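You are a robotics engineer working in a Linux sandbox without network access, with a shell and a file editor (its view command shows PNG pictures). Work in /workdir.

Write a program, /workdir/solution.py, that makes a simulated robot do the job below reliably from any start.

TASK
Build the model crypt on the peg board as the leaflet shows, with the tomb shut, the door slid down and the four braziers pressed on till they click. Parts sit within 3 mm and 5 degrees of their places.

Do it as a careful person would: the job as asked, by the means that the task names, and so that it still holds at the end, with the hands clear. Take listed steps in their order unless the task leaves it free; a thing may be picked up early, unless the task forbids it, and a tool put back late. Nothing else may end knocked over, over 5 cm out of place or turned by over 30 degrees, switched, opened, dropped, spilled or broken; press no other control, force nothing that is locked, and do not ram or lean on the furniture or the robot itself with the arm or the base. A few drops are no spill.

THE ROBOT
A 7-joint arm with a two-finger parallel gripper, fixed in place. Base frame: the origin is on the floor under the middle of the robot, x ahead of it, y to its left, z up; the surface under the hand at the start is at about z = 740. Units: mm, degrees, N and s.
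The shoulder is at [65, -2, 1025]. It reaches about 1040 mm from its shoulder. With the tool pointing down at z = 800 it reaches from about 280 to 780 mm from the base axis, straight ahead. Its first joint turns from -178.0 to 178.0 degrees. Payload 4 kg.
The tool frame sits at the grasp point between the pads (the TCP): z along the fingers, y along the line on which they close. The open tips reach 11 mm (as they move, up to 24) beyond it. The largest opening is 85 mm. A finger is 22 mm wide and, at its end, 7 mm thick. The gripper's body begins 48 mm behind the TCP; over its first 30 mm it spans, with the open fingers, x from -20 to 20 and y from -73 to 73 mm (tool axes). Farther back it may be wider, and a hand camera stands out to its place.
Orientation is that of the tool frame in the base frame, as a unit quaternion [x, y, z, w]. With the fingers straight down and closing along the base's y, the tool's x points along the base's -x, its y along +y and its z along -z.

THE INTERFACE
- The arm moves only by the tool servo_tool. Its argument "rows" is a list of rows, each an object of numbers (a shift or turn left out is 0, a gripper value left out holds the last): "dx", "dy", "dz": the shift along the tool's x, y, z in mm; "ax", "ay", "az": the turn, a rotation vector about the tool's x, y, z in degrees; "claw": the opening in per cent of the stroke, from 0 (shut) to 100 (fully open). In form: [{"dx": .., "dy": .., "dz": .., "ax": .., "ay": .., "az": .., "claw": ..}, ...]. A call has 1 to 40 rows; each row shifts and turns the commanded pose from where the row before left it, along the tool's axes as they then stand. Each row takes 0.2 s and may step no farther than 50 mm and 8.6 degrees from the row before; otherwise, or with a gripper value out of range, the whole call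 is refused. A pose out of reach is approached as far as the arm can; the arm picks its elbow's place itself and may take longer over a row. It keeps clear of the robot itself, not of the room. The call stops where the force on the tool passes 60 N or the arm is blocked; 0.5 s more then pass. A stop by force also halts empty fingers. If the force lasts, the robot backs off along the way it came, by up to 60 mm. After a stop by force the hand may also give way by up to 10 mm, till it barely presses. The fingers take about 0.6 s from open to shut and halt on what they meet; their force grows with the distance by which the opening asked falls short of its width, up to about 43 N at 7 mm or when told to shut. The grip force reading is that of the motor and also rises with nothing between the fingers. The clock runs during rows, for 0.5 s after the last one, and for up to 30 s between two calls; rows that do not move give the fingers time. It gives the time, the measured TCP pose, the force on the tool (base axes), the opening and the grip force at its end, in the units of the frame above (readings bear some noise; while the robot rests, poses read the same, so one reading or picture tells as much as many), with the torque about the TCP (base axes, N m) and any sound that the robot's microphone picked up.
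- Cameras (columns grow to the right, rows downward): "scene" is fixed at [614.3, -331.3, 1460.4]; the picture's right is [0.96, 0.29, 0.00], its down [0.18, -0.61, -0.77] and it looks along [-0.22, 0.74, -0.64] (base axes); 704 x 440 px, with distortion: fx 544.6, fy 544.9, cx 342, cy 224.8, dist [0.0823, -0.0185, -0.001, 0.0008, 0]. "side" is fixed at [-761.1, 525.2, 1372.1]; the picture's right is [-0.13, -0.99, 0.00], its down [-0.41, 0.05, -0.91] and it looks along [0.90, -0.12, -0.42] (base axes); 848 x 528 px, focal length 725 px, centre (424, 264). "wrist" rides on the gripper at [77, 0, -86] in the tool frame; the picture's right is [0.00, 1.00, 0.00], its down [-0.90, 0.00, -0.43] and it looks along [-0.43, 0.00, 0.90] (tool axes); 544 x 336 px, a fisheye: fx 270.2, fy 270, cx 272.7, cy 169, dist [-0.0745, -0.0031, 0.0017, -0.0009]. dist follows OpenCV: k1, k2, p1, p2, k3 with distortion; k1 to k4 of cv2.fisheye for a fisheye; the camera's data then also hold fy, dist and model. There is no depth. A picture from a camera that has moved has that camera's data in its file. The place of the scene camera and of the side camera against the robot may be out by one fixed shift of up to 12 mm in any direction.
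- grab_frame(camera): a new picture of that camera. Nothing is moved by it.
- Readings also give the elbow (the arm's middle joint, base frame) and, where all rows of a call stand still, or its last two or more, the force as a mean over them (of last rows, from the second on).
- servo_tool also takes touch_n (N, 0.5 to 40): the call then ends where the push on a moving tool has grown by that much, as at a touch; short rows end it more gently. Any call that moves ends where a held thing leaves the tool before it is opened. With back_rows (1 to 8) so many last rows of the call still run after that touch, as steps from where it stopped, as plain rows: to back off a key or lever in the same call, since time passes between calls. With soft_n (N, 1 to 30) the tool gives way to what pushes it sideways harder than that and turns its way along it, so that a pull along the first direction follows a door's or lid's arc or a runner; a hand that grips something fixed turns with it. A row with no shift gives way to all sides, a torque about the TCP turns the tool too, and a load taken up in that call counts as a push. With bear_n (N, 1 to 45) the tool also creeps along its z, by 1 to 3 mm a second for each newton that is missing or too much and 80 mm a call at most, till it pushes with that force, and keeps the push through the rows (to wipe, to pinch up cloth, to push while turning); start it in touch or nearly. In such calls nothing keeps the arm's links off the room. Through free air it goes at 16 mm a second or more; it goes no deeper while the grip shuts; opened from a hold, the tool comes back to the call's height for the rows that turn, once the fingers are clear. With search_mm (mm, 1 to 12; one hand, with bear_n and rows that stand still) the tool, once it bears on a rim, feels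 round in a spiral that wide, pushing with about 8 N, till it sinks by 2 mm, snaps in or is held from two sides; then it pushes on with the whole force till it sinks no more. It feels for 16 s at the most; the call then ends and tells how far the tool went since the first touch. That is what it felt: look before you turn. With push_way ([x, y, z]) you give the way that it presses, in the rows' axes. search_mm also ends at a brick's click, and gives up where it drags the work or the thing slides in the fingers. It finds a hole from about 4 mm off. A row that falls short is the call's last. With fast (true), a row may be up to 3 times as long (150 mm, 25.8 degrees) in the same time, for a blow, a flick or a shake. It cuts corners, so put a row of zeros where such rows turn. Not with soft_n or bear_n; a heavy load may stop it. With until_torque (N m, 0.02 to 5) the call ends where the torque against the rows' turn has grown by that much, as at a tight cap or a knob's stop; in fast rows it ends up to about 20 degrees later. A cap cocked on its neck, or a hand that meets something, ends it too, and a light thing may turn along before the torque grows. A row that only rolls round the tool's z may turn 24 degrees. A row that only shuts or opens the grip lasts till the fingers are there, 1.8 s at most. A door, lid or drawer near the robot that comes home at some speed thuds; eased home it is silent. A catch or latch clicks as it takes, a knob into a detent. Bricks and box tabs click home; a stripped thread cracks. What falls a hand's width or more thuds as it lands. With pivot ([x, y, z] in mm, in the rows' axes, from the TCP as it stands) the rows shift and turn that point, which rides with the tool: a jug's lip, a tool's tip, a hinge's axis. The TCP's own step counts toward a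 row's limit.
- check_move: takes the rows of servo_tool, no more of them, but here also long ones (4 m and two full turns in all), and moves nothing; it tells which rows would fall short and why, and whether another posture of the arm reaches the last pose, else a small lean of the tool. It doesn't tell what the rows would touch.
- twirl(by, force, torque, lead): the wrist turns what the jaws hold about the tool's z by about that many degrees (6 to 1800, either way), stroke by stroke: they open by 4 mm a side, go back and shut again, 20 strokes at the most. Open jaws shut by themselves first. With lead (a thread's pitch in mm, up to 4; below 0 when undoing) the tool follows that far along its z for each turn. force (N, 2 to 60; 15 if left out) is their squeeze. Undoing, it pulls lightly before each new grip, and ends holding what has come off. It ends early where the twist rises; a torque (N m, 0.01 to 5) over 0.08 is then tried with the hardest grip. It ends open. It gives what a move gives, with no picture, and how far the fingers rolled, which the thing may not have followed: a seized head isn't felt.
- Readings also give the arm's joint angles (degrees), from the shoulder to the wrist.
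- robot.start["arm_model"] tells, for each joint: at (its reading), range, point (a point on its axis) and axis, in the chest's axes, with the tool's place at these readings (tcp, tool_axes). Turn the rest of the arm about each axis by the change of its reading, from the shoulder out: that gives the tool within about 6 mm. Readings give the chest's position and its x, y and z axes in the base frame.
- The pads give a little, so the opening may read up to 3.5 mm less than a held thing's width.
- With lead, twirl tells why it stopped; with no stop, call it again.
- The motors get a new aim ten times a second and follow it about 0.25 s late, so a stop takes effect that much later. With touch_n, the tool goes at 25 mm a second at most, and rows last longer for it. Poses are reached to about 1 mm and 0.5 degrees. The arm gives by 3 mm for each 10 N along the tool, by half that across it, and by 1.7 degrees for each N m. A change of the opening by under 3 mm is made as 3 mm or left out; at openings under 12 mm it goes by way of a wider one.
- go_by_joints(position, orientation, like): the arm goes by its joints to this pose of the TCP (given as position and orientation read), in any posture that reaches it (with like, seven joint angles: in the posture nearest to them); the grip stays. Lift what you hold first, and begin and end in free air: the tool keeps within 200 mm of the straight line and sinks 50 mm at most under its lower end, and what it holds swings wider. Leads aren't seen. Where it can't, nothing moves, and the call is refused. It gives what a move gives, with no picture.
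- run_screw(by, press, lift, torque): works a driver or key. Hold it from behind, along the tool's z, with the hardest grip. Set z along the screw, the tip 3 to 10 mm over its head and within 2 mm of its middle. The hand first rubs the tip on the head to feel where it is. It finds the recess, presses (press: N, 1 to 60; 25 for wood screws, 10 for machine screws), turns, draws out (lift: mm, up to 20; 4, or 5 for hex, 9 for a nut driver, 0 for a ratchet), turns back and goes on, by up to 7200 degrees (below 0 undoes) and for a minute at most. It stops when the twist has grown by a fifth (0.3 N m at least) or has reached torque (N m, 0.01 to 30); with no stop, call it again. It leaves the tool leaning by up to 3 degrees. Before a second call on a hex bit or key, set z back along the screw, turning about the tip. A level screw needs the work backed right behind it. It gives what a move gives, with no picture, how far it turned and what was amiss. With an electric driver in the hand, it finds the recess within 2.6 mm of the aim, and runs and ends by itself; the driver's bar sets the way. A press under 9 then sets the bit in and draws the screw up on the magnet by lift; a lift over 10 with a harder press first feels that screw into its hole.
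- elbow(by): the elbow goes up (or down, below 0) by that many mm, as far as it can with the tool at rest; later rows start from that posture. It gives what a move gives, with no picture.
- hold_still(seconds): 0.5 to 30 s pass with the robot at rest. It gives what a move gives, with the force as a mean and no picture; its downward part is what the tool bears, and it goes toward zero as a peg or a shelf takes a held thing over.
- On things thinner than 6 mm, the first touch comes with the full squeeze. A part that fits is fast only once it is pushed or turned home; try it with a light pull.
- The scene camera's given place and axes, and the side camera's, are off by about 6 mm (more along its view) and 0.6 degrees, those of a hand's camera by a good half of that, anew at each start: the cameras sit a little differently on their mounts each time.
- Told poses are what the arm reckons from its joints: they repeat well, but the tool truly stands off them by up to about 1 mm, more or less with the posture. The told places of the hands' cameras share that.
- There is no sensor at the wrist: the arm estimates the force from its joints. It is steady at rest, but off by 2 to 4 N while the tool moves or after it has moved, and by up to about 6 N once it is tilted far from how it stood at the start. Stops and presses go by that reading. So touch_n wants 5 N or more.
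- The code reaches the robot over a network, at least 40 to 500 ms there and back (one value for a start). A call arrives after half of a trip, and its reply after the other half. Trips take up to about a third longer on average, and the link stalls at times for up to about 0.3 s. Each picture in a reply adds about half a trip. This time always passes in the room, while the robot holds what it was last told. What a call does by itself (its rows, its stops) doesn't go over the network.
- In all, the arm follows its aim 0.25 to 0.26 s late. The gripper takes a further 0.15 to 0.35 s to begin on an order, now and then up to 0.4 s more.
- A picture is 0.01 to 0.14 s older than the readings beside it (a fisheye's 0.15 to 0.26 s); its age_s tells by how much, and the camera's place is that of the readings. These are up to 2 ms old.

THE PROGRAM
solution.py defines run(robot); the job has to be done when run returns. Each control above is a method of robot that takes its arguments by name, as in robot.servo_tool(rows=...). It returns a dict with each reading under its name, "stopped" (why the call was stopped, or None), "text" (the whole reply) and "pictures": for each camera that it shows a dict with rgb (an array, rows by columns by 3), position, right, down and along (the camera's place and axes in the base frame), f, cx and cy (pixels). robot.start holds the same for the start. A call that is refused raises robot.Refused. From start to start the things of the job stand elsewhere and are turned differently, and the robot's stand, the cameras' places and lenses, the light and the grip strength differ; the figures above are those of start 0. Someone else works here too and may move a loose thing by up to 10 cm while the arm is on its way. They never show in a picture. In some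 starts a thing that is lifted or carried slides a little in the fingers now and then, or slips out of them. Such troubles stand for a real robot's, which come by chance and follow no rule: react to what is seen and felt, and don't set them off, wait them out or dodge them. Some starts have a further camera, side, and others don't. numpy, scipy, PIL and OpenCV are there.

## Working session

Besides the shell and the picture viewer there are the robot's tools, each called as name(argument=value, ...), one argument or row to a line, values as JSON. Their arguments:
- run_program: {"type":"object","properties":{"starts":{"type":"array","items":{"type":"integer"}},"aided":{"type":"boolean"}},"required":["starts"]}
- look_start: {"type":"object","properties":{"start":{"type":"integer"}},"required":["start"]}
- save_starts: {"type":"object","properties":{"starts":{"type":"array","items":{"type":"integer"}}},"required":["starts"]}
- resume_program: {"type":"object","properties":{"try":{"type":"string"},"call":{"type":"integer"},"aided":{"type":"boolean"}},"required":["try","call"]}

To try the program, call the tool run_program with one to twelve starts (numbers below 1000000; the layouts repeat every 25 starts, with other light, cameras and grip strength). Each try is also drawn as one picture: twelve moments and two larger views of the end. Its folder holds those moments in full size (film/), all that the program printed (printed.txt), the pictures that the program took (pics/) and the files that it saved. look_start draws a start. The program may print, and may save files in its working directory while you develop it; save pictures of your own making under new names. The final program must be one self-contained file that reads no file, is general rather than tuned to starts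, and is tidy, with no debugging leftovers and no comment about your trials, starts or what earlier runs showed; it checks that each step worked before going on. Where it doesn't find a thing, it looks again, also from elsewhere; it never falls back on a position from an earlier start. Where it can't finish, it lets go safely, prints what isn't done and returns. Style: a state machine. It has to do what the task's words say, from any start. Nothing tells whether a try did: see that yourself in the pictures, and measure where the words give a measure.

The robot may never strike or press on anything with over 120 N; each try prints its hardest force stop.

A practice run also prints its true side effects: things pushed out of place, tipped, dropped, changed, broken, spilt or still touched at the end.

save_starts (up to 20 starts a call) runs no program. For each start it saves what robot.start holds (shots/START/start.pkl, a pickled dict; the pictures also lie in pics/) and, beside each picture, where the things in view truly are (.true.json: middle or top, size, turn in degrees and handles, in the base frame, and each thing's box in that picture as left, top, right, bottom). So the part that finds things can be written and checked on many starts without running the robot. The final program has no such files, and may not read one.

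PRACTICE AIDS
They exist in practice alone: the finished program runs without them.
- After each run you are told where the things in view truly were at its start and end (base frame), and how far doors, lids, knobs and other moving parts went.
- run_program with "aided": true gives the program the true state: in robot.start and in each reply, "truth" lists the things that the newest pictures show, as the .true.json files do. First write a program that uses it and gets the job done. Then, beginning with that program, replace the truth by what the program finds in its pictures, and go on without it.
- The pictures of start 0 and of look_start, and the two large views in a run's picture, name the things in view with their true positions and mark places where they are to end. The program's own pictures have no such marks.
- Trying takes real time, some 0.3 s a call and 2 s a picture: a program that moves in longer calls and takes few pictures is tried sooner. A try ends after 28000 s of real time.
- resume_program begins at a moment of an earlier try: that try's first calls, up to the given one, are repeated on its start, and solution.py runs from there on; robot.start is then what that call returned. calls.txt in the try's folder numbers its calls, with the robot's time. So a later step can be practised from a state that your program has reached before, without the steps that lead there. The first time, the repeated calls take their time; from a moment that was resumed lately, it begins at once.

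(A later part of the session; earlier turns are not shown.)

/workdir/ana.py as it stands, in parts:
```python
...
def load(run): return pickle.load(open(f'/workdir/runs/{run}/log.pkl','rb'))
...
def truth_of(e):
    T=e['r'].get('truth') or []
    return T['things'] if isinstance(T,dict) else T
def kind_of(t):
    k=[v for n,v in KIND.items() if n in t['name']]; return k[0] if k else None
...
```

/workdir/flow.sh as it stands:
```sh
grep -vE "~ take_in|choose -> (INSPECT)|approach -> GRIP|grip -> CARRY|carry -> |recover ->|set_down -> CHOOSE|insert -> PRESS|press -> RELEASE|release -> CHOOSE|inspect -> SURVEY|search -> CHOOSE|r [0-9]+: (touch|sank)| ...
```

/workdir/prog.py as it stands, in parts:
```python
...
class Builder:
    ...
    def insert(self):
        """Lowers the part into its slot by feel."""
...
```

```bash
cd /workdir; cat /tmp/h1.py; cat /tmp/v1.py; ls runs/026_start121 runs/026_start121/pics | head -30; sed -n '/^ *241/,/^ *390/p' runs/026_start121/log.txt | cut -c1-220 | head -120
```

```text
import sys; sys.path.insert(0,'/workdir')
from ana import *
L=load(sys.argv[1]); a,b=int(sys.argv[2]),int(sys.argv[3]); kind=sys.argv[4]
for e in L:
    if 'n' in e and a<=e['n']<=b:
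        r=e['r']; t=[(x['centre'],x['yaw'],x['tilt']) for x in truth_of(e) if kind_of(x)==kind]
        print(e['n'],e['state'],e['call'][:5],e['kw'],e['nrows'],'t',r.get('t'),r.get('position'),'w',r.get('gripper_width'),'F',r.get('contact_force'),r.get('stopped') or '',r.get('heard',''),t if len(t)<2 else '')
import sys; sys.path.insert(0,'/workdir')
from ana import *
L=load(sys.argv[1]); a,b=int(sys.argv[2]),int(sys.argv[3]); ims=[]
for e in pics(L):
    if a<=e['n']<=b and e['state'] in sys.argv[4].split(','):
        v=view_of(e); F=held(e) if e['load'] else e['part']; k=e['kind']; c=apply(F,[0,0,MID[k]])
        T=[x for x in truth_of(e) if kind_of(x)==k]; x=T and min(T,key=lambda t:np.linalg.norm(t['centre']-c))
        print(e['n'],e['state'],k,c.round(),'up',F[:3,2].round(2),'x',F[:3,0].round(2),x and (x['centre'],x['yaw'],x['tilt']))
        im=draw(v,[(SOLIDS[k],F)],c,50,3); cv2.putText(im,str(e['n']),(3,15),0,0.5,(255,255,255)); ims.append(im)
sheet(ims[:16],4)
runs/026_start121:
calls.txt
film
film.png
log.pkl
log.txt
pics
printed.txt
solution.py

runs/026_start121/pics:
000_scene.json
000_scene.png
000_side.json
000_side.png
000_wrist.json
000_wrist.png
003_wrist.json
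003_wrist.png
005_wrist.json
005_wrist.png
007_wrist.json
007_wrist.png
010_wrist.json
010_wrist.png
012_wrist.json
012_wrist.png
015_wrist.json
015_wrist.png
018_wrist.json
241 t555 release -> CHOOSE (0.1s) j3 29 
241 t555 choose -> APPROACH (1.1s) j3 29 9 corner STAGE cost 2.2 w 11 tilt 23 at [785. 406. 772.]
243 t559 approach -> GRIP (0.4s) j3 20 
      247   F [ 2. -0. -1.] w 0.0 r 6: the held thing left the tool 
247 grip RAISED Dropped ['grip:1949', 'rise_from:1757', 'travel:1615', 'follow:1608', 'take:1591'] 
249 t573 recover -> SURVEY (0.0s) j3 18 
      ~ take_in brazier:0.50:0.10 brazier:0.50:0.10 brazier:0.51:0.10 brazier:0.50:0.10 corner:0.55:1.00
276 t614 survey -> CHOOSE (5.7s) j3 24 board [552.02 458.35 753.99] 40.92 loose 7 missing {}
276 t614 choose -> INSPECT (1.2s) j3 24 9 corner STAGE cost 1.9 w 11 tilt 15 at [770. 384. 772.]
      ~ presence fl0.75 to0.75 li0.64 wa0.80 wa0.76 wa0.81 do0.75 co0.69 co0.66
288 t642 inspect -> CHOOSE (1.3s) j3 25 
288 t642 choose -> APPROACH (1.0s) j3 25 9 corner STAGE cost 1.9 w 11 tilt 15 at [770. 384. 772.]
290 t649 approach -> GRIP (0.3s) j3 -0 
      294   F [2. 1. 0.] w 0.0 r 6: the held thing left the tool 
294 grip RAISED Dropped ['grip:1949', 'rise_from:1757', 'travel:1615', 'follow:1608', 'take:1591'] 
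296 t664 recover -> SURVEY (0.0s) j3 -0 
      ~ take_in brazier:0.52:0.10 brazier:0.48:0.10 brazier:0.53:0.10 brazier:0.51:0.10 corner:0.59:1.00
323 t706 survey -> CHOOSE (5.3s) j3 18 board [552.32 458.57 753.99] 40.82 loose 7 missing {}
323 t706 choose -> INSPECT (81.9s) j3 18 9 corner STAGE cost 5.7 w 11 tilt 38 at [764. 373. 772.]
      ~ presence fl0.79 to0.72 li0.67 wa0.84 wa0.85 wa0.83 do0.78 co0.78 co0.76
335 t761 inspect -> CHOOSE (1.9s) j3 20 
335 t761 choose -> APPROACH (92.6s) j3 20 9 corner STAGE cost 5.7 w 11 tilt 38 at [764. 373. 772.]
337 t799 approach -> GRIP (0.6s) j3 -15 
342 t812 grip -> CARRY (0.1s) j3 -14 
344 t820 carry -> SET_DOWN (2.0s) j3 -20 
      346 {'touch_n'}  F [-1.  0. -1.] w 10.9 r 8: touch 
348 t834 set_down -> CHOOSE (0.0s) j3 -19 
348 t834 choose -> APPROACH (78.4s) j3 -19 9 corner STAGE cost 5.1 w 11 tilt 23 at [331. 401. 756.]
350 t870 approach -> GRIP (0.2s) j3 10 
      354   F [1. 1. 0.] w 0.0 r 8: the held thing left the tool 
354 grip RAISED Dropped ['grip:1949', 'rise_from:1757', 'travel:1615', 'follow:1608', 'take:1591'] 
      355   F [1. 1. 0.] w 0.0  thud, thud
356 t884 recover -> SURVEY (0.0s) j3 9 
      ~ take_in brazier:0.51:0.10 brazier:0.50:0.10 brazier:0.52:0.10 brazier:0.46:0.10
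383 t924 survey -> SEARCH (6.7s) j3 25 board [551.9  458.31 753.99] 40.89 loose 6 missing {'corner': 1}
      ~ find corner q 0.00 at [578. 342. 787.] board [ -56. -105.   33.] up [-1.   -0.01  0.  ]
      ~ find corner q 0.00 at [492. 449. 796.] board [-52.  32.  42.] up [-0.14 -0.1   0.99]
      ~ find corner q 0.03 at [595. 525. 800.] board [76. 22. 46.] up [ 0.33 -0.57 -0.75]
437 t1050 search -> CHOOSE (94.6s) j3 21 
437 t1050 choose -> INSPECT (0.7s) j3 21 9 corner STAGE cost 3.0 w 11 tilt 22 at [478. 667. 772.]
      ~ presence fl0.73 to0.75 li0.63 wa0.80 wa0.75 wa0.80 do0.74 co0.69 co0.65
449 t1101 inspect -> SURVEY (1.5s) j3 28 
      ~ take_in brazier:0.47:0.10 brazier:0.47:0.10 brazier:0.52:0.10 brazier:0.54:0.10
476 t1142 survey -> SEARCH (6.5s) j3 20 board [551.81 458.23 753.99] 40.82 loose 6 missing {'corner': 1}
      ~ find corner q -0.08 at [272. 299. 784.] board [-316.   63.   30.] up [-0.27 -0.31  0.91]
510 t1222 search -> CHOOSE (35.1s) j3 19 
510 t1222 choose -> APPROACH (37.9s) j3 19 9 corner STAGE cost 8.8 w 11 tilt 45 at [479. 667. 772.]
512 t1261 approach -> GRIP (0.6s) j3 36 
516 t1272 grip -> CARRY (0.1s) j3 35 
      ~ follow -0.06 -> 0.29 [ 3.5  0.7 13.5  0.  14.1  0. ]
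518 t1279 carry -> SET_DOWN (1.3s) j3 6 
      520 {'touch_n'}  F [-0.  1.  0.] w 10.9 r 8: touch 
522 t1292 set_down -> CHOOSE (0.0s) j3 4 
522 t1292 choose -> APPROACH (46.1s) j3 4 9 corner STAGE cost 5.1 w 11 tilt 23 at [241. 503. 756.]
524 t1328 approach -> GRIP (0.3s) j3 37 
531 t1343 grip -> CARRY (0.1s) j3 36 
533 t1348 carry -> SET_DOWN (0.3s) j3 14 
      535 {'touch_n'}  F [0. 1. 3.] w 10.9 r 5: touch 
537 t1360 set_down -> SURVEY (0.0s) j3 12 
      ~ take_in brazier:0.51:0.10 brazier:0.50:0.10 brazier:0.52:0.10 brazier:0.53:0.10
564 t1400 survey -> SEARCH (10.2s) j3 14 board [551.81 458.23 753.99] 40.82 loose 6 missing {'corner': 1}
      ~ find corner q 0.00 at [399. 488. 768.] board [-96. 123.  14.] up [ 0.97 -0.06 -0.24]
      ~ find corner q 0.00 at [471. 293. 800.] board [-169.  -72.   46.] up [-0.01 -0.99 -0.15]
      ~ find corner q 0.03 at [603. 526. 793.] board [83. 18. 39.] up [-0.23  0.94  0.23]
618 t1532 search -> CHOOSE (109.2s) j3 11 
618 t1532 choose -> APPROACH (0.2s) j3 11 9 corner direct cost 1.6 w 11 tilt 7 at [444. 308. 772.]
620 t1563 approach -> GRIP (0.4s) j3 -23 
624 t1574 grip -> CARRY (0.1s) j3 -23 
626 t1578 carry -> INSERT (0.2s) j3 5 
      629 {'touch_n'} [ 0.9 -0.2 -0.5 -0.1 -0.  -0.2] F [1. 1. 2.] w 10.9 r 10: touch 
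629 t1589 insert -> PRESS (0.0s) j3 7 
629 t1589 press -> RELEASE (0.0s) j3 7 
633 t1594 release -> CHOOSE (0.1s) j3 7 
633 t1594 choose -> SURVEY (0.0s) j3 7 
      ~ take_in brazier:0.53:0.10 brazier:0.51:0.10 brazier:0.52:0.10 brazier:0.52:0.10
660 t1635 survey -> SEARCH (7.0s) j3 28 board [551.77 458.23 753.99] 40.88 loose 5 missing {'corner': 1}
      ~ find corner q 0.00 at [559. 322. 829.] board [ -84. -108.   75.] up [0.39 0.71 0.59]
      ~ find corner q 0.00 at [477. 477. 805.] board [-45.  63.  51.] up [-0.25 -0.05  0.97]
      ~ find corner q 0.01 at [637. 434. 780.] board [ 49. -74.  26.] up [ 0.92 -0.33 -0.2 ]
714 t1762 search -> CHOOSE (104.3s) j3 22 
714 t1762 choose -> SURVEY (0.0s) j3 22 
      ~ take_in brazier:0.52:0.10 brazier:0.50:0.10 brazier:0.51:0.10 brazier:0.47:0.10
741 t1832 survey -> SEARCH (7.3s) j3 38 board [551.76 458.19 753.99] 40.87 loose 5 missing {'corner': 1}
      ~ find corner q 0.00 at [576. 332. 791.] board [ -64. -112.   37.] up [ 0.88  0.08 -0.46]
      ~ find corner q 0.00 at [503. 445. 774.] board [-45.  21.  20.] up [ 0.    1.   -0.02]
      ~ find corner q 0.01 at [630. 436. 809.] board [ 45. -68.  55.] up [-0.1   0.24 -0.97]
795 t1961 search -> CHOOSE (97.8s) j3 30 
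795 t1961 choose -> SURVEY (0.0s) j3 30 
      ~ take_in brazier:0.52:0.10 brazier:0.49:0.10 brazier:0.53:0.10 brazier:0.53:0.10
822 t2030 survey -> SEARCH (5.9s) j3 24 board [551.71 458.21 753.99] 40.85 loose 5 missing {'corner': 1}
      ~ find corner q -0.00 at [540. 344. 796.] board [-84. -78.  42.] up [-0.24  0.12 -0.96]
      ~ find corner q 0.00 at [483. 428. 810.] board [-72.  22.  56.] up [-0.71  0.1   0.69]
      ~ find corner q 0.01 at [624. 436. 773.] board [ 40. -64.  19.] up [ 0.01  1.   -0.01]
876 t2158 search -> CHOOSE (129.2s) j3 16 
876 t2158 choose -> SURVEY (0.0s) j3 16 
      ~ take_in brazier:0.50:0.10 brazier:0.48:0.10 brazier:0.52:0.10 brazier:0.50:0.10
903 t2229 survey -> SEARCH (7.1s) j3 20 board [551.71 458.15 753.99] 40.87 loose 5 missing {'corner': 1}
      ~ find corner q 0.00 at [571. 334. 804.] board [ -66. -106.   50.] up [-0.1   0.46  0.88]
      ~ find corner q 0.00 at [485. 426. 787.] board [-72.  19.  33.] up [ 0.84 -0.29  0.46]
      ~ find corner q 0.01 at [615. 446. 813.] board [ 40. -51.  59.] up [-0.97 -0.    0.26]
957 t2357 search -> CHOOSE (113.6s) j3 14 
957 t2357 choose -> FINISH (0.0s) j3 14 
958 t2392 finish -> DONE (0.1s) j3 16 
```

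```bash
cd /workdir; bash flow.sh 026_start134 | head -80; echo; bash flow.sh 026_start131 | head -150
```

```text
38 find_board -> CHOOSE loose 16 
 106 [-157.2 -99.1 86 0 -0.3 -7.3] F [1 3 1] w 0.0 r 7: the held thing left the tool 
106 grip RAISED Dropped ['grip:1949', 'rise_from:1757', 'travel:1615', 'follow:1608', 'take:1591'] 
135 survey -> CHOOSE loose 12 
147 inspect -> CHOOSE 
188 grip RAISED Dropped ['grip:1949', 'rise_from:1757', 'travel:1615', 'follow:1608', 'take:1591'] 
217 survey -> SEARCH loose 9 missing {'doorway': 1}
310 survey -> SEARCH loose 9 missing {'doorway': 1}
364 choose -> SURVEY 
391 survey -> SEARCH loose 9 missing {'doorway': 1}
445 choose -> SURVEY 
472 survey -> SEARCH loose 9 missing {'doorway': 1}
526 choose -> SURVEY 
553 survey -> SEARCH loose 9 missing {'doorway': 1}
607 choose -> SURVEY 
634 survey -> SEARCH loose 9 missing {'doorway': 1}
688 choose -> FINISH 
689 finish -> DONE 

38 find_board -> CHOOSE loose 16 
68 2 lid STAGE cost 3.2 w 26 tilt 22 at [831 251 747]
 127 {'bear_n', 'search_mm'} [-1.9 0.1 0.1 -0.5 -0.5 1.2] F [-0 -1 6] w 10.8 
131 5 wall STAGE cost 0.9 w 11 tilt 15 at [382 700 756]
176 insert -> CARRY 
 ~ follow 0.31 -> 0.85 [-0.3 0.1 -0.8 0 5.5 -0 ]
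270 release -> PUT_ASIDE 
270 put_aside -> CARRY 
 ~ follow 0.30 -> 0.76 [-1.1 -0.7 4.8 -0 -2.9 -0 ]
273 set_down RAISED Blocked ['set_down:2049'] 
274 put_aside -> CARRY 
277 set_down RAISED Blocked ['set_down:2049'] 
278 put_aside -> CARRY 
281 set_down RAISED Blocked ['set_down:2049'] 
282 put_aside -> CARRY 
285 set_down RAISED Blocked ['set_down:2049'] 
286 put_aside -> CARRY 
291 set_down -> SURVEY 
318 survey -> CHOOSE loose 5 
330 inspect -> CHOOSE 
330 11 door STAGE cost 4.2 w 11 tilt 0 at [346 425 757]
345 11 door STAGE cost 14.1 w 49 tilt 0 at [526 114 757]
359 set_down -> SURVEY 
386 survey -> CHOOSE loose 5 
386 11 door STAGE cost 3.0 w 49 tilt 0 at [515 165 744]
399 11 door STAGE cost 3.0 w 49 tilt 0 at [526 113 744]
411 11 door STAGE cost 3.0 w 49 tilt 0 at [309 580 744]
424 11 door STAGE cost 3.0 w 49 tilt 0 at [504 183 744]
 ~ seen_closely door -> door moved [3 0.4]
438 11 door STAGE cost 3.0 w 49 tilt 0 at [549 46 744]
451 11 door STAGE cost 3.0 w 49 tilt 0 at [504 183 744]
464 11 door STAGE cost 3.0 w 49 tilt 0 at [549 46 744]
476 11 door STAGE cost 3.0 w 49 tilt 0 at [504 183 744]
488 11 door STAGE cost 3.0 w 49 tilt 0 at [549 46 744]
503 11 door STAGE cost 3.0 w 49 tilt 0 at [504 183 744]
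515 11 door STAGE cost 3.0 w 49 tilt 0 at [549 46 744]
527 11 door STAGE cost 3.0 w 49 tilt 0 at [504 183 744]
541 11 door STAGE cost 3.0 w 49 tilt 0 at [549 46 744]
554 11 door STAGE cost 3.0 w 49 tilt 0 at [504 183 744]
566 11 door STAGE cost 3.0 w 49 tilt 0 at [549 46 744]
579 11 door STAGE cost 3.0 w 49 tilt 0 at [504 183 744]
594 11 door STAGE cost 3.0 w 49 tilt 0 at [549 46 744]
606 11 door STAGE cost 3.0 w 49 tilt 0 at [504 183 744]
618 11 door STAGE cost 3.0 w 49 tilt 0 at [549 46 744]
631 11 door STAGE cost 3.0 w 49 tilt 0 at [504 183 744]
644 choose -> FINISH 11 door STAGE cost 3.0 w 49 tilt 0 at [504 183 744]
645 finish -> DONE 
```

```bash
cd /workdir; python /tmp/h1.py 026_start121 344 357 corner | cut -c1-260; python /tmp/h1.py 026_start134 182 191 doorway | cut -c1-300; sed -n '/^ *180/,/^ *218/p' runs/026_start134/log.txt | cut -c1-200 | head -30
```

```text
344 carry grab_ {'camera': 'wrist'} 0 t None None w None F None   
345 set_down servo {'touch_n': 10.0} 23 t 827.2 [303.6, 405.8, 791.6] w 10.9 F [-1.1, 0.3, -2.0]   
346 set_down servo {'touch_n': 6} 16 t 829.7 [304.0, 405.7, 785.2] w 10.9 F [-1.1, 0.3, -1.3] stopped in row 8: the force on the tool changed by as much as was asked; the commanded pose now lies on the row's line, as far along as the tool got  
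347 set_down servo {} 2 t 831.3 [304.0, 405.7, 785.1] w 23.0 F [-0.9, 0.3, -1.4]   
348 set_down servo {} 8 t 833.6 [303.3, 406.2, 885.4] w 23.0 F [-0.8, 0.0, -1.6]   
349 approach servo {} 27 t 869.8 [304.9, 403.7, 884.0] w 84.6 F [0.4, 0.5, 0.2]   
350 approach grab_ {'camera': 'wrist'} 0 t None None w None F None   
351 grip servo {'touch_n': 10.0} 25 t 876.2 [305.5, 404.1, 785.0] w 22.6 F [0.5, 0.1, 1.5]   
352 grip servo {} 2 t 877.8 [305.5, 404.3, 785.2] w 10.9 F [0.8, 0.9, 1.4]   
353 grip grab_ {'camera': 'wrist'} 0 t None None w None F None   
354 grip servo {} 8 t 880.7 [305.4, 405.2, 885.0] w 0.0 F [0.6, 1.2, 0.3] stopped in row 8: the held thing left the tool; the commanded pose is now the measured one  
355 recover servo {} 2 t 881.9 [305.4, 405.2, 884.9] w 0.0 F [0.8, 1.2, 0.3]  thud, thud 
356 recover servo {} 8 t 884.3 [305.3, 404.6, 945.4] w 0.0 F [-0.4, 0.9, -1.1]   
357 survey servo {} 18 t 888.7 [110.6, 288.5, 1043.6] w 84.6 F [3.1, 0.9, -1.1]   
182 approach servo {} 14 t 353.4 [679.7, 70.3, 890.4] w 85.2 F [1.4, 2.6, 1.8]   [([668.0, 87.0, 766.0], -145.0, 0)]
183 approach grab_ {'camera': 'wrist'} 0 t None None w None F None   [([668.0, 87.0, 766.0], -145.0, 0)]
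184 grip servo {'touch_n': 10.0} 25 t 359.6 [680.6, 71.2, 789.8] w 62.5 F [0.8, 0.8, 1.5]   [([668.0, 87.0, 766.0], -145.0, 0)]
185 grip servo {'touch_n': 10.0} 3 t 360.7 [679.8, 70.3, 790.3] w 62.5 F [-0.7, 0.5, 1.8]   [([668.0, 87.0, 766.0], -145.0, 0)]
186 grip servo {} 2 t 362.6 [679.7, 70.3, 790.2] w 50.8 F [-1.0, 0.7, 1.7]   [([668.0, 87.0, 766.0], -145.0, 0)]
187 grip grab_ {'camera': 'wrist'} 0 t None None w None F None   [([668.0, 87.0, 766.0], -145.0, 0)]
188 grip servo {} 8 t 364.5 [679.3, 70.7, 888.5] w 16.5 F [2.3, 0.7, 0.5] stopped in row 7: the held thing left the tool; the commanded pose is now the measured one thud, thud [([909.0, -229.0, 97.0], -34.0, 129)]
189 recover servo {} 2 t 365.5 [679.5, 70.8, 888.5] w 0.0 F [1.9, 0.8, 0.8]   [([842.0, -444.0, 25.0], -157.0, 90)]
190 recover servo {} 8 t 367.6 [679.0, 70.5, 948.7] w 0.0 F [1.2, -0.7, 0.0]   [([842.0, -444.0, 25.0], -157.0, 90)]
191 survey servo {} 24 t 373.2 [141.4, 293.3, 1045.0] w 84.8 F [1.1, 2.6, 2.3]   [([842.0, -444.0, 25.0], -157.0, 90)]
```

View /workdir/runs/026_start121/film.png

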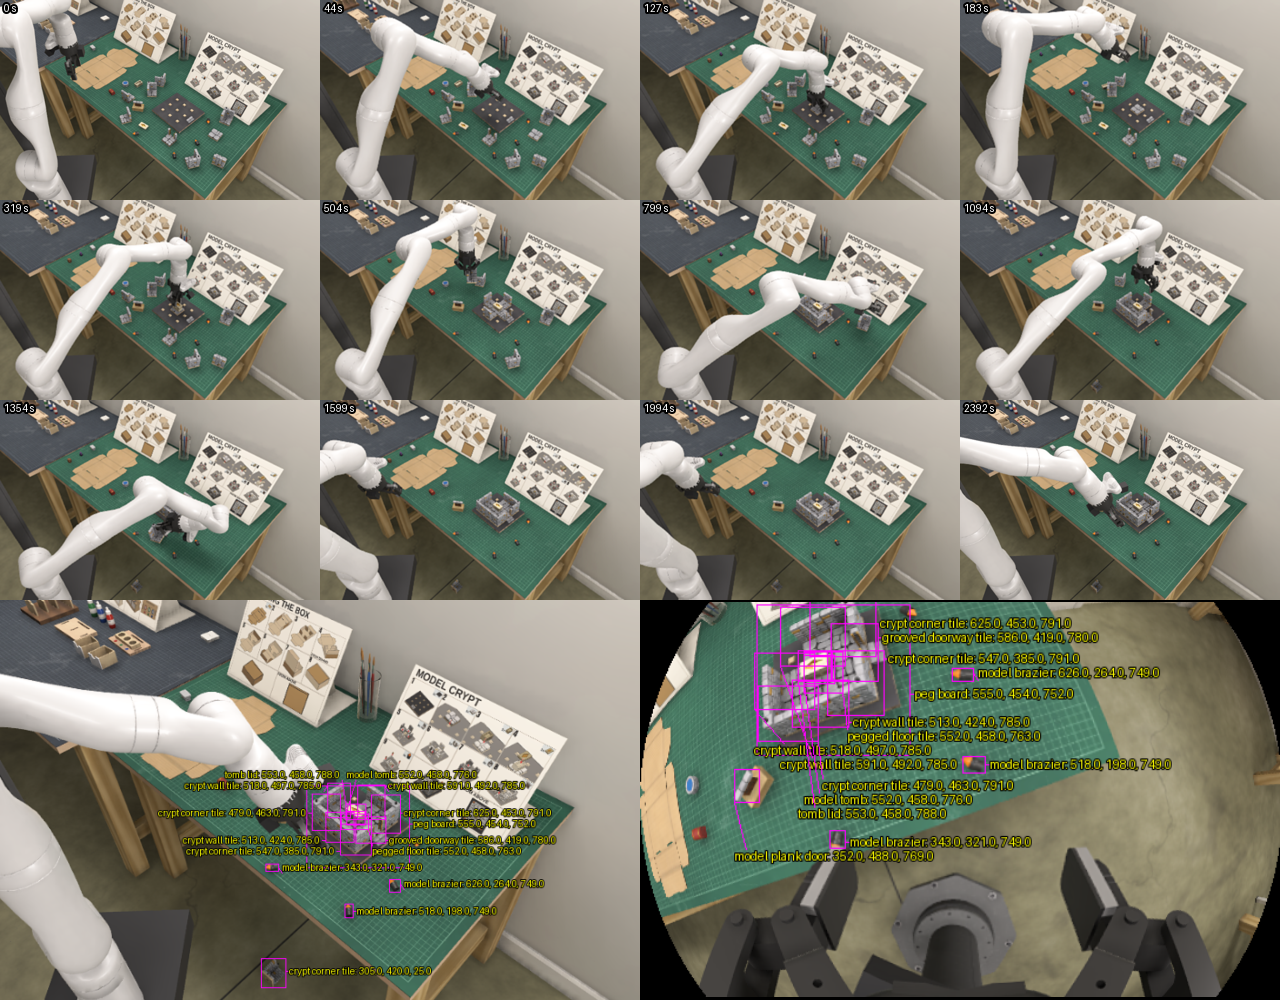

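```bash
cd /workdir; cat ana.py | head -70; cat tail.py | head -90; grep -l "left the tool" runs/*/log.txt | tr '\n' ' '
```

```text
from dev import *
import os
def load(run): return pickle.load(open(f'/workdir/runs/{run}/log.pkl','rb'))
def tool_at(e): return camera_pose(e['pic'])@inverse(e['mount']) if 'mount' in e else tool_of(e['reading'])
def view_of(e): return View(e['pic'],tool_at(e),round(e['reading']['gripper_width']),e['corr'])
def pics(L,state=None): return [e for e in L if e['call']=='grab_frame' and (state is None or e['state']==state)]
def truth_of(e):
    T=e['r'].get('truth') or []
    return T['things'] if isinstance(T,dict) else T
def kind_of(t):
    k=[v for n,v in KIND.items() if n in t['name']]; return k[0] if k else None
MID={'floor':9,'wall':31.5,'doorway':26.5,'corner':37,'tomb':9,'lid':6.5,'door':25,'brazier':14.5}
def true_offset(e,frame):
    """true centre of the part of e's kind, in the given believed frame, less the nominal; tilt, yaw difference"""
    c=apply(frame,[0,0,MID[e['kind']]]); T=[t for t in truth_of(e) if kind_of(t)==e['kind']]
    if not T: return None
    t=min(T,key=lambda t:np.linalg.norm(t['centre']-c))
    return np.r_[t['centre']-c,t['tilt']-np.degrees(np.arccos(np.clip(frame[2,2],-1,1))),(t['yaw']-yaw_of(frame)+90)%180-90]
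def held(e): return tool_at(e)@inverse(e['hold'])
def crypt_solids(e):
    return BOARD+[Solid(apply(F,s.corners),s.material) for sl,F in e['built'] for s in SOLIDS[sl[0]]]
def world_of(w,built=()):
    W=World(w['table']); W.board=w['board']; W.loose=[Part(k,P,q) for k,P,q in w['loose']]
    W.bare=np.unpackbits(w['bare'])[:MAP_SIZE**2].reshape(MAP_SIZE,MAP_SIZE)>0
    o=[Thing([Solid(c,'stone') for c in cs],P,m) for cs,P,m in w['other']]; W.leaflets,W.clutter=o[:w['nleaf']],o[w['nleaf']:]
    W.built={Slot(*s):F for s,F in built}; return W
def world_before(L,e):
    k=[i for i,x in enumerate(L) if x is e][0]
    return world_of([x for x in L[:k] if x['call']=='world'][-1]['world'],e['built'])
def surveys(L):
    out=[];cur=[]
    for e in L:
        if e['call']=='grab_frame' and e['state']=='survey': cur.append(e)
        if e['call']=='world' and cur: out.append(cur); cur=[]
    return out
def merge_truth(P):
    out=[]
    for e in P:
        for x in truth_of(e):
            if kind_of(x) and not any(x['name']==y['name'] and np.linalg.norm(np.subtract(x['centre'],y['centre']))<8 for y in out): out.append(x)
    return out


# ======================= DEV TAIL =======================
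import pickle, time, traceback, copy
np.set_printoptions(precision=2, suppress=True, linewidth=200)
_LOG = []; _TXT = []; _B = [None]; _STATE = ['']
def _say(*a):
    _TXT.append(' '.join(str(x) for x in a))
class _Robot:
    def __init__(s, robot): s._r = robot; s.start = robot.start; s.Refused = robot.Refused; s.n = 0
    def __getattr__(s, name):
        f = getattr(s._r, name)
        def g(**kw):
            b = _B[0]; s.n += 1
            r = f(**kw)
            rec = dict(aim=b.arm.aim.copy(), n=s.n, state=_STATE[0], call=name, kw={k: v for k, v in kw.items() if k != 'rows'}, nrows=len(kw.get('rows', ())), r={k: v for k, v in r.items() if k not in ('text', 'pictures')})
            if name == 'grab_frame':
                rec.update(mount=b.arm.mount, reading={k: v for k, v in b.arm.reading.items() if k not in ('text', 'pictures', 'truth')}, pic=r['pictures'][kw['camera']], corr=b.arm.correction.copy(), board=copy.copy(b.world.board), hold=copy.copy(b.hold), load=b.arm.load, slot=b.slot and tuple(b.slot), seat=b.seat, table=b.world.table,
                           kind=b.move and b.move.part.kind, part=b.move and b.move.part.pose.copy(), grasp=b.move and tuple(b.move.grasp), target=b.move and b.move.target, built=[(tuple(k), v) for k, v in b.world.built.items()])
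            _LOG.append(rec)
            if name != 'grab_frame' and (r['stopped'] or r.get('heard') or 'search_mm' in kw):
                e = ''
                if b.arm.load and b.seat is not None:
                    T = pose(*r['position']); T[:3, :3] = Rotation.from_quat(r['orientation']).as_matrix()
                    D = inverse(b.world.board @ b.seat) @ T @ inverse(b.hold); e = to_vector(D).round(1)
                _say('     ', s.n, rec['kw'].keys() - {'push_way', 'position', 'orientation', 'like'} or '', e, 'F', np.round(r.get('mean force', r['contact_force']), 0), 'w', r['gripper_width'], (r['stopped'] or '').replace('stopped in row', 'r').replace('the force on the tool changed by as much as was asked', 'touch').replace('it sank and bears again, or is held from two sides', 'sank').split('; the commanded')[0][:110], r.get('heard', ''))
            return r
        return g
def _wrap(name):
    f = getattr(Builder, name)
    def g(self):
        _STATE[0] = name; t = time.process_time()
        try:
            out = f(self)
        except Exception as e:
            _say(self.arm.robot.n, name, 'RAISED', type(e).__name__, [f'{x.name}:{x.lineno}' for x in traceback.extract_tb(e.__traceback__)][1:], e); raise
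        x = ''
        if name == 'choose' and self.move and self.slot:
            T = self.move.part.pose @ self.move.grasp.entry
            x = f"{SLOTS.index(self.slot)} {self.move.part.kind} {'direct' if self.seat is not None else 'STAGE'} cost {self.move.cost:.1f} w {self.move.grasp.width} tilt {np.degrees(np.arccos(-T[2, 2])):.0f} at {self.move.part.place.round()}"
        if name in ('survey', 'find_board') and self.world.board is not None:
            x = f"board {self.world.board[:3, 3]} {np.degrees(np.arctan2(self.world.board[1, 0], self.world.board[0, 0])):.2f} loose {len(self.world.loose)} missing {dict(self.world.missing())}"
            _LOG.append(dict(state=name, call='world', world=dict(table=self.world.table, board=self.world.board.copy(), loose=[(p.kind, p.pose.copy(), p.quality) for p in self.world.loose], bare=np.packbits(self.world.bare), other=[([s.corners for s in t.solids], t.pose, t.margin) for t in self.world.leaflets + self.world.clutter], nleaf=len(self.world.leaflets))))
        _say(self.arm.robot.n, f"t{self.arm.reading['t']:.0f}", name, '->', out.name, f'({time.process_time() - t:.1f}s)', 'j3 %.0f' % self.arm.reading['joint angles'][2], x)
        return out
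    setattr(Builder, name, g)
for _s in State:
    if _s is not State.DONE: _wrap(_s.name.lower())
def _spy(owner, name, show):
    f = getattr(owner, name) if owner else globals()[name]
    def g(*a, **k):
        out = f(*a, **k); t = show(out, *a, **k)
        if t: _say('      ~', name, t)
        return out
    setattr(owner, name, g) if owner else globals().__setitem__(name, g)
exec(SPIES) if 'SPIES' in globals() else None
def run(robot):
    b = _B[0] = Builder(_Robot(robot))
    try:
        b.run()
    except BaseException:
        print(traceback.format_exc()[-600:])
    finally:
        open('log.txt', 'w').write('\n'.join(_TXT) + '\n'); pickle.dump(_LOG, open('log.pkl', 'wb'))
        print('t', b.arm.reading['t'], 'surveys', b.surveys, 'tries', sum(b.tries.values()), 'mishaps', b.mishaps)
runs/014_start1/log.txt runs/014_start3/log.txt runs/017_start12/log.txt runs/021_start1/log.txt runs/021_start3/log.txt runs/022_start27/log.txt runs/022_start36/log.txt runs/022_start49/log.txt runs/023_start50/log.txt runs/023_start63/log.txt runs/024_start52/log.txt runs/024_start63/log.txt runs/024_start67/log.txt runs/026_start121/log.txt runs/026_start133/log.txt runs/026_start134/log.txt 
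```

```bash
cd /workdir; cat > /tmp/d1.py <<'E'
import sys,glob,os; sys.path.insert(0,'/workdir')
from ana import *
import gc
for d in sorted(glob.glob('/workdir/runs/0[12]*')):
    run=os.path.basename(d)
    if not os.path.exists(d+'/log.txt') or 'Dropped' not in open(d+'/log.txt').read() and 'left the tool' not in open(d+'/log.txt').read(): continue
    try: L=load(run)
    except Exception as ex: print(run,'no',ex); continue
    last=None; prev=None; lifts=0
    for i,e in enumerate(L):
        if 'n' not in e: continue
        if e['call']=='grab_frame': last=e; lifts+=e['state']=='grip'; continue
        r=e['r']
        if last is not None and last.get('load') and prev is not None and (prev['r'].get('gripper_width') or 0)>3 and ('left the tool' in str(r.get('stopped')) or (r.get('gripper_width',99)<1)):
            k=last['kind']; p=np.array(r['position'])
            g=last['grasp']; T=last['part']@g[0] if last.get('part') is not None else None
            tr=[]
            for x in L[i:i+40]:
                if 'n' in x:
                    t=[y for y in truth_of(x) if kind_of(y)==k]
                    if t: 
                        y=min(t,key=lambda y:np.linalg.norm(y['centre'][:2]-p[:2])); tr.append((y['centre'],y['tilt']))
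            print(run,e['n'],e['state'],'lift#',lifts,k,'w',last['load'],'rows',e['nrows'],str(r.get('stopped'))[11:40],'at',p.round(),'w',r['gripper_width'],r.get('heard',''),'->',tr[:1],tr[-1:], 'ff',prev['r'].get('finger_force'))
            last=None
        prev=e
    del L; gc.collect()
E
python /tmp/d1.py 2>&1 | cut -c1-260
```

```text
014_start1 54 grip lift# 3 floor w 50.8 rows 8 row 8: the held thing left th at [915. 167. 867.] w 26.8  -> [([920.0, 171.0, 749.0], 0)] [([603.0, -21.0, 749.0], 0)] ff 21.7
014_start1 99 grip lift# 6 floor w 50.8 rows 8 row 6: the held thing left th at [597. -22. 850.] w 37.6  -> [([601.0, -19.0, 749.0], 0)] [([631.0, -63.0, 749.0], 0)] ff 21.8
014_start1 174 carry lift# 10 tomb w 24 rows 12 row 5: the held thing left th at [540. 457. 880.] w 0.0 thud -> [([504.0, 506.0, 749.0], 0)] [([611.0, 292.0, 776.0], 0)] ff 21.6
014_start1 337 carry lift# 26 corner w 11 rows 12 row 6: the held thing left th at [636. 158. 913.] w 0.0 thud -> [([679.0, 129.0, 777.0], 0)] [([540.0, 277.0, 791.0], 0)] ff 22.0
014_start1 481 carry lift# 40 brazier w 18 rows 22 row 19: the held thing left t at [564. 377. 930.] w 0.0 thud -> [([505.0, 415.0, 749.0], 92)] [([501.0, 416.0, 749.0], 84)] ff 21.8
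014_start1 546 carry lift# 46 brazier w 18 rows 5 row 5: the held thing left th at [316. 366. 865.] w 0.0 thud -> [([501.0, 416.0, 749.0], 84)] [([501.0, 416.0, 749.0], 84)] ff 21.8
014_start3 216 grip lift# 21 corner w 11 rows 8 row 7: the held thing left th at [568. 201. 903.] w 0.0  -> [([513.0, 152.0, 766.0], 90)] [([513.0, 152.0, 765.0], 90)] ff 26.3
017_start12 45 grip lift# 1 floor w 50.8 rows 8 row 8: the held thing left th at [638. -42. 864.] w 33.6  -> [([648.0, -31.0, 749.0], 0)] [([648.0, -31.0, 749.0], 0)] ff 28.7
017_start12 458 set_down lift# 20 brazier w 18 rows 23 row 14: the held thing left t at [322. 403. 808.] w 0.0  -> [([314.0, 293.0, 759.0], 10)] [([316.0, 291.0, 754.0], 0)] ff 28.9
021_start1 135 grip lift# 4 floor w 50.8 rows 8 row 5: the held thing left th at [608. 272. 826.] w 26.8  -> [([612.0, 271.0, 766.0], 8)] [([612.0, 271.0, 766.0], 8)] ff 21.6
021_start1 526 grip lift# 15 corner w 11 rows 8 row 6: the held thing left th at [589. -30. 890.] w 0.0  -> [([591.0, -9.0, 777.0], 0)] [([591.0, -9.0, 777.0], 0)] ff 21.8
021_start1 591 grip lift# 17 corner w 11 rows 8 row 5: the held thing left th at [719. -23. 866.] w 0.0  -> [([731.0, -6.0, 777.0], 0)] [([731.0, -6.0, 777.0], 0)] ff 22.6
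021_start1 639 grip lift# 18 corner w 11 rows 8 row 6: the held thing left th at [721. -28. 895.] w 0.0  -> [([745.0, -20.0, 777.0], 0)] [([745.0, -20.0, 777.0], 0)] ff 22.1
021_start1 702 grip lift# 20 corner w 11 rows 8 row 5: the held thing left th at [498. 535. 860.] w 0.0  -> [([515.0, 546.0, 777.0], 0)] [([515.0, 546.0, 777.0], 0)] ff 21.6
021_start1 1344 recover lift# 33 corner w 11 rows 9 row 4: the held thing left th at [483. 165. 851.] w 0.0  -> [([510.0, 151.0, 777.0], 0)] [([510.0, 151.0, 777.0], 0)] ff 22.2
021_start1 1465 set_down lift# 35 corner w 11 rows 24 row 10: the held thing left t at [481. 162. 863.] w 0.0  -> [([502.0, 157.0, 777.0], 0)] [([502.0, 157.0, 777.0], 0)] ff 21.5
021_start3 348 carry lift# 10 wall w 11 rows 24 row 22: the held thing left t at [624. 116. 909.] w 0.0 thud -> [([599.0, 126.0, 771.0], 0)] [([599.0, 126.0, 771.0], 0)] ff 27.0
022_start27 169 grip lift# 9 corner w 11 rows 8 row 6: the held thing left th at [400. 288. 888.] w 0.0  -> [([405.0, 308.0, 777.0], 0)] [([405.0, 308.0, 777.0], 0)] ff 34.5
022_start27 266 grip lift# 13 corner w 11 rows 8 row 8: the held thing left th at [694. 388. 904.] w 0.0  -> [([710.0, 378.0, 777.0], 0)] [([710.0, 378.0, 777.0], 0)] ff 35.0
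022_start36 226 grip lift# 12 corner w 11 rows 8 row 7: the held thing left th at [449. 491. 904.] w 0.0  -> [([433.0, 467.0, 777.0], 0)] [([433.0, 467.0, 777.0], 0)] ff 23.1
022_start49 44 grip lift# 1 floor w 50.8 rows 8 row 5: the held thing left th at [217. 309. 816.] w 16.4  -> [([219.0, 305.0, 749.0], 0)] [([219.0, 305.0, 749.0], 0)] ff 42.0
023_start50 42 grip lift# 1 floor w 50.8 rows 8 row 8: the held thing left th at [528. 240. 865.] w 40.0  -> [([540.0, 243.0, 749.0], 0)] [([540.0, 243.0, 749.0], 0)] ff 27.8
023_start50 332 grip lift# 12 corner w 11 rows 8 row 6: the held thing left th at [284. 527. 888.] w 0.0  -> [([263.0, 513.0, 777.0], 0)] [([263.0, 513.0, 777.0], 0)] ff 27.7
023_start50 429 grip lift# 16 corner w 11 rows 8 row 6: the held thing left th at [752. 321. 904.] w 0.0  -> [([761.0, 327.0, 765.0], 90)] [([761.0, 327.0, 765.0], 90)] ff 27.7
023_start50 474 grip lift# 17 corner w 50.8 rows 8 row 8: the held thing left th at [751. 297. 880.] w 39.2  -> [([768.0, 265.0, 765.0], 90)] [([768.0, 265.0, 765.0], 90)] ff 27.4
023_start50 1108 carry lift# 29 brazier w 18 rows 26 row 6: the held thing left th at [289. 250. 866.] w 0.0  -> [([256.0, 182.0, 749.0], 83)] [([256.0, 183.0, 749.0], 83)] ff 27.9
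023_start63 570 retake lift# 19 door w 49 rows 2  at [484. 315. 832.] w 0.0  -> [([444.0, 357.0, 744.0], 84)] [([444.0, 357.0, 744.0], 84)] ff 0.0
023_start63 961 carry lift# 25 door w 49 rows 19 row 14: the held thing left t at [546.  75. 919.] w 0.0 thud -> [([543.0, 92.0, 744.0], 84)] [([543.0, 92.0, 744.0], 84)] ff 38.7
023_start63 1130 carry lift# 28 door w 49 rows 22 row 10: the held thing left t at [467. 178. 907.] w 38.8  -> [([315.0, 37.0, 537.0], 82)] [([378.0, -120.0, 4.0], 84)] ff 38.7
023_start63 1751 carry lift# 34 door w 49 rows 14 row 7: the held thing left th at [587. 108. 864.] w 0.0 thud -> [([378.0, -120.0, 4.0], 84)] [([378.0, -120.0, 4.0], 84)] ff 35.9
024_start52 155 set_down lift# 3 tomb w 42.1 rows 23 row 18: the held thing left t at [170. 496. 789.] w 0.0  -> [([155.0, 500.0, 749.0], 0)] [([155.0, 500.0, 749.0], 0)] ff 32.5
024_start63 222 grip lift# 10 corner w 11.2 rows 8 row 6: the held thing left th at [630. 111. 873.] w 0.0  -> [([630.0, 92.0, 777.0], 0)] [([630.0, 92.0, 777.0], 0)] ff 38.6
024_start67 357 carry lift# 16 door w 50.0 rows 17 row 3: the held thing left th at [458. 329. 879.] w 29.2 thud -> [([359.0, 362.0, 765.0], 179)] [([359.0, 362.0, 765.0], 180)] ff 40.0
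024_start67 593 carry lift# 20 brazier w 18.1 rows 13 row 4: the held thing left th at [565. 338. 916.] w 0.0 thud -> [([548.0, 389.0, 750.0], 82)] [([552.0, 387.0, 749.0], 83)] ff 39.9
024_start67 641 grip lift# 21 brazier w 18.1 rows 8 row 7: the held thing left th at [550. 392. 866.] w 0.0  -> [([556.0, 378.0, 749.0], 83)] [([556.0, 378.0, 749.0], 83)] ff 40.2
026_start121 61 carry lift# 2 tomb w 42.1 rows 15 row 4: the held thing left th at [418. 627. 874.] w 0.0  -> [([391.0, 648.0, 749.0], 0)] [([391.0, 648.0, 749.0], 0)] ff 44.3
026_start121 247 grip lift# 12 corner w 10.9 rows 8 row 6: the held thing left th at [764. 393. 887.] w 0.0  -> [([773.0, 371.0, 777.0], 0)] [([773.0, 371.0, 777.0], 0)] ff 43.4
026_start121 294 grip lift# 13 corner w 11.3 rows 8 row 6: the held thing left th at [751. 371. 872.] w 0.0  -> [([767.0, 360.0, 777.0], 0)] [([767.0, 360.0, 777.0], 0)] ff 44.3
026_start121 354 grip lift# 15 corner w 10.9 rows 8 row 8: the held thing left th at [305. 405. 885.] w 0.0  -> [([195.0, 298.0, 542.0], 12)] [([305.0, 420.0, 25.0], 90)] ff 44.0
026_start133 154 carry lift# 8 corner w 10.8 rows 29 row 18: the held thing left t at [436. 490. 916.] w 0.0 thud -> [([441.0, 504.0, 777.0], 0)] [([441.0, 504.0, 777.0], 0)] ff 28.8
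026_start133 285 carry lift# 14 door w 10.8 rows 14 row 11: the held thing left t at [339. 408. 926.] w 0.0 thud -> [([227.0, 409.0, 745.0], 88)] [([226.0, 410.0, 744.0], 84)] ff 29.1
026_start134 106 grip lift# 5 wall w 10.8 rows 8 row 7: the held thing left th at [422. 272. 904.] w 0.0  -> [([415.0, 265.0, 771.0], 0)] [([415.0, 265.0, 771.0], 0)] ff 39.0
026_start134 188 grip lift# 8 doorway w 50.8 rows 8 row 7: the held thing left th at [679.  71. 888.] w 16.5 thud, thud -> [([909.0, -229.0, 97.0], 129)] [([842.0, -444.0, 25.0], 90)] ff 39.0
```

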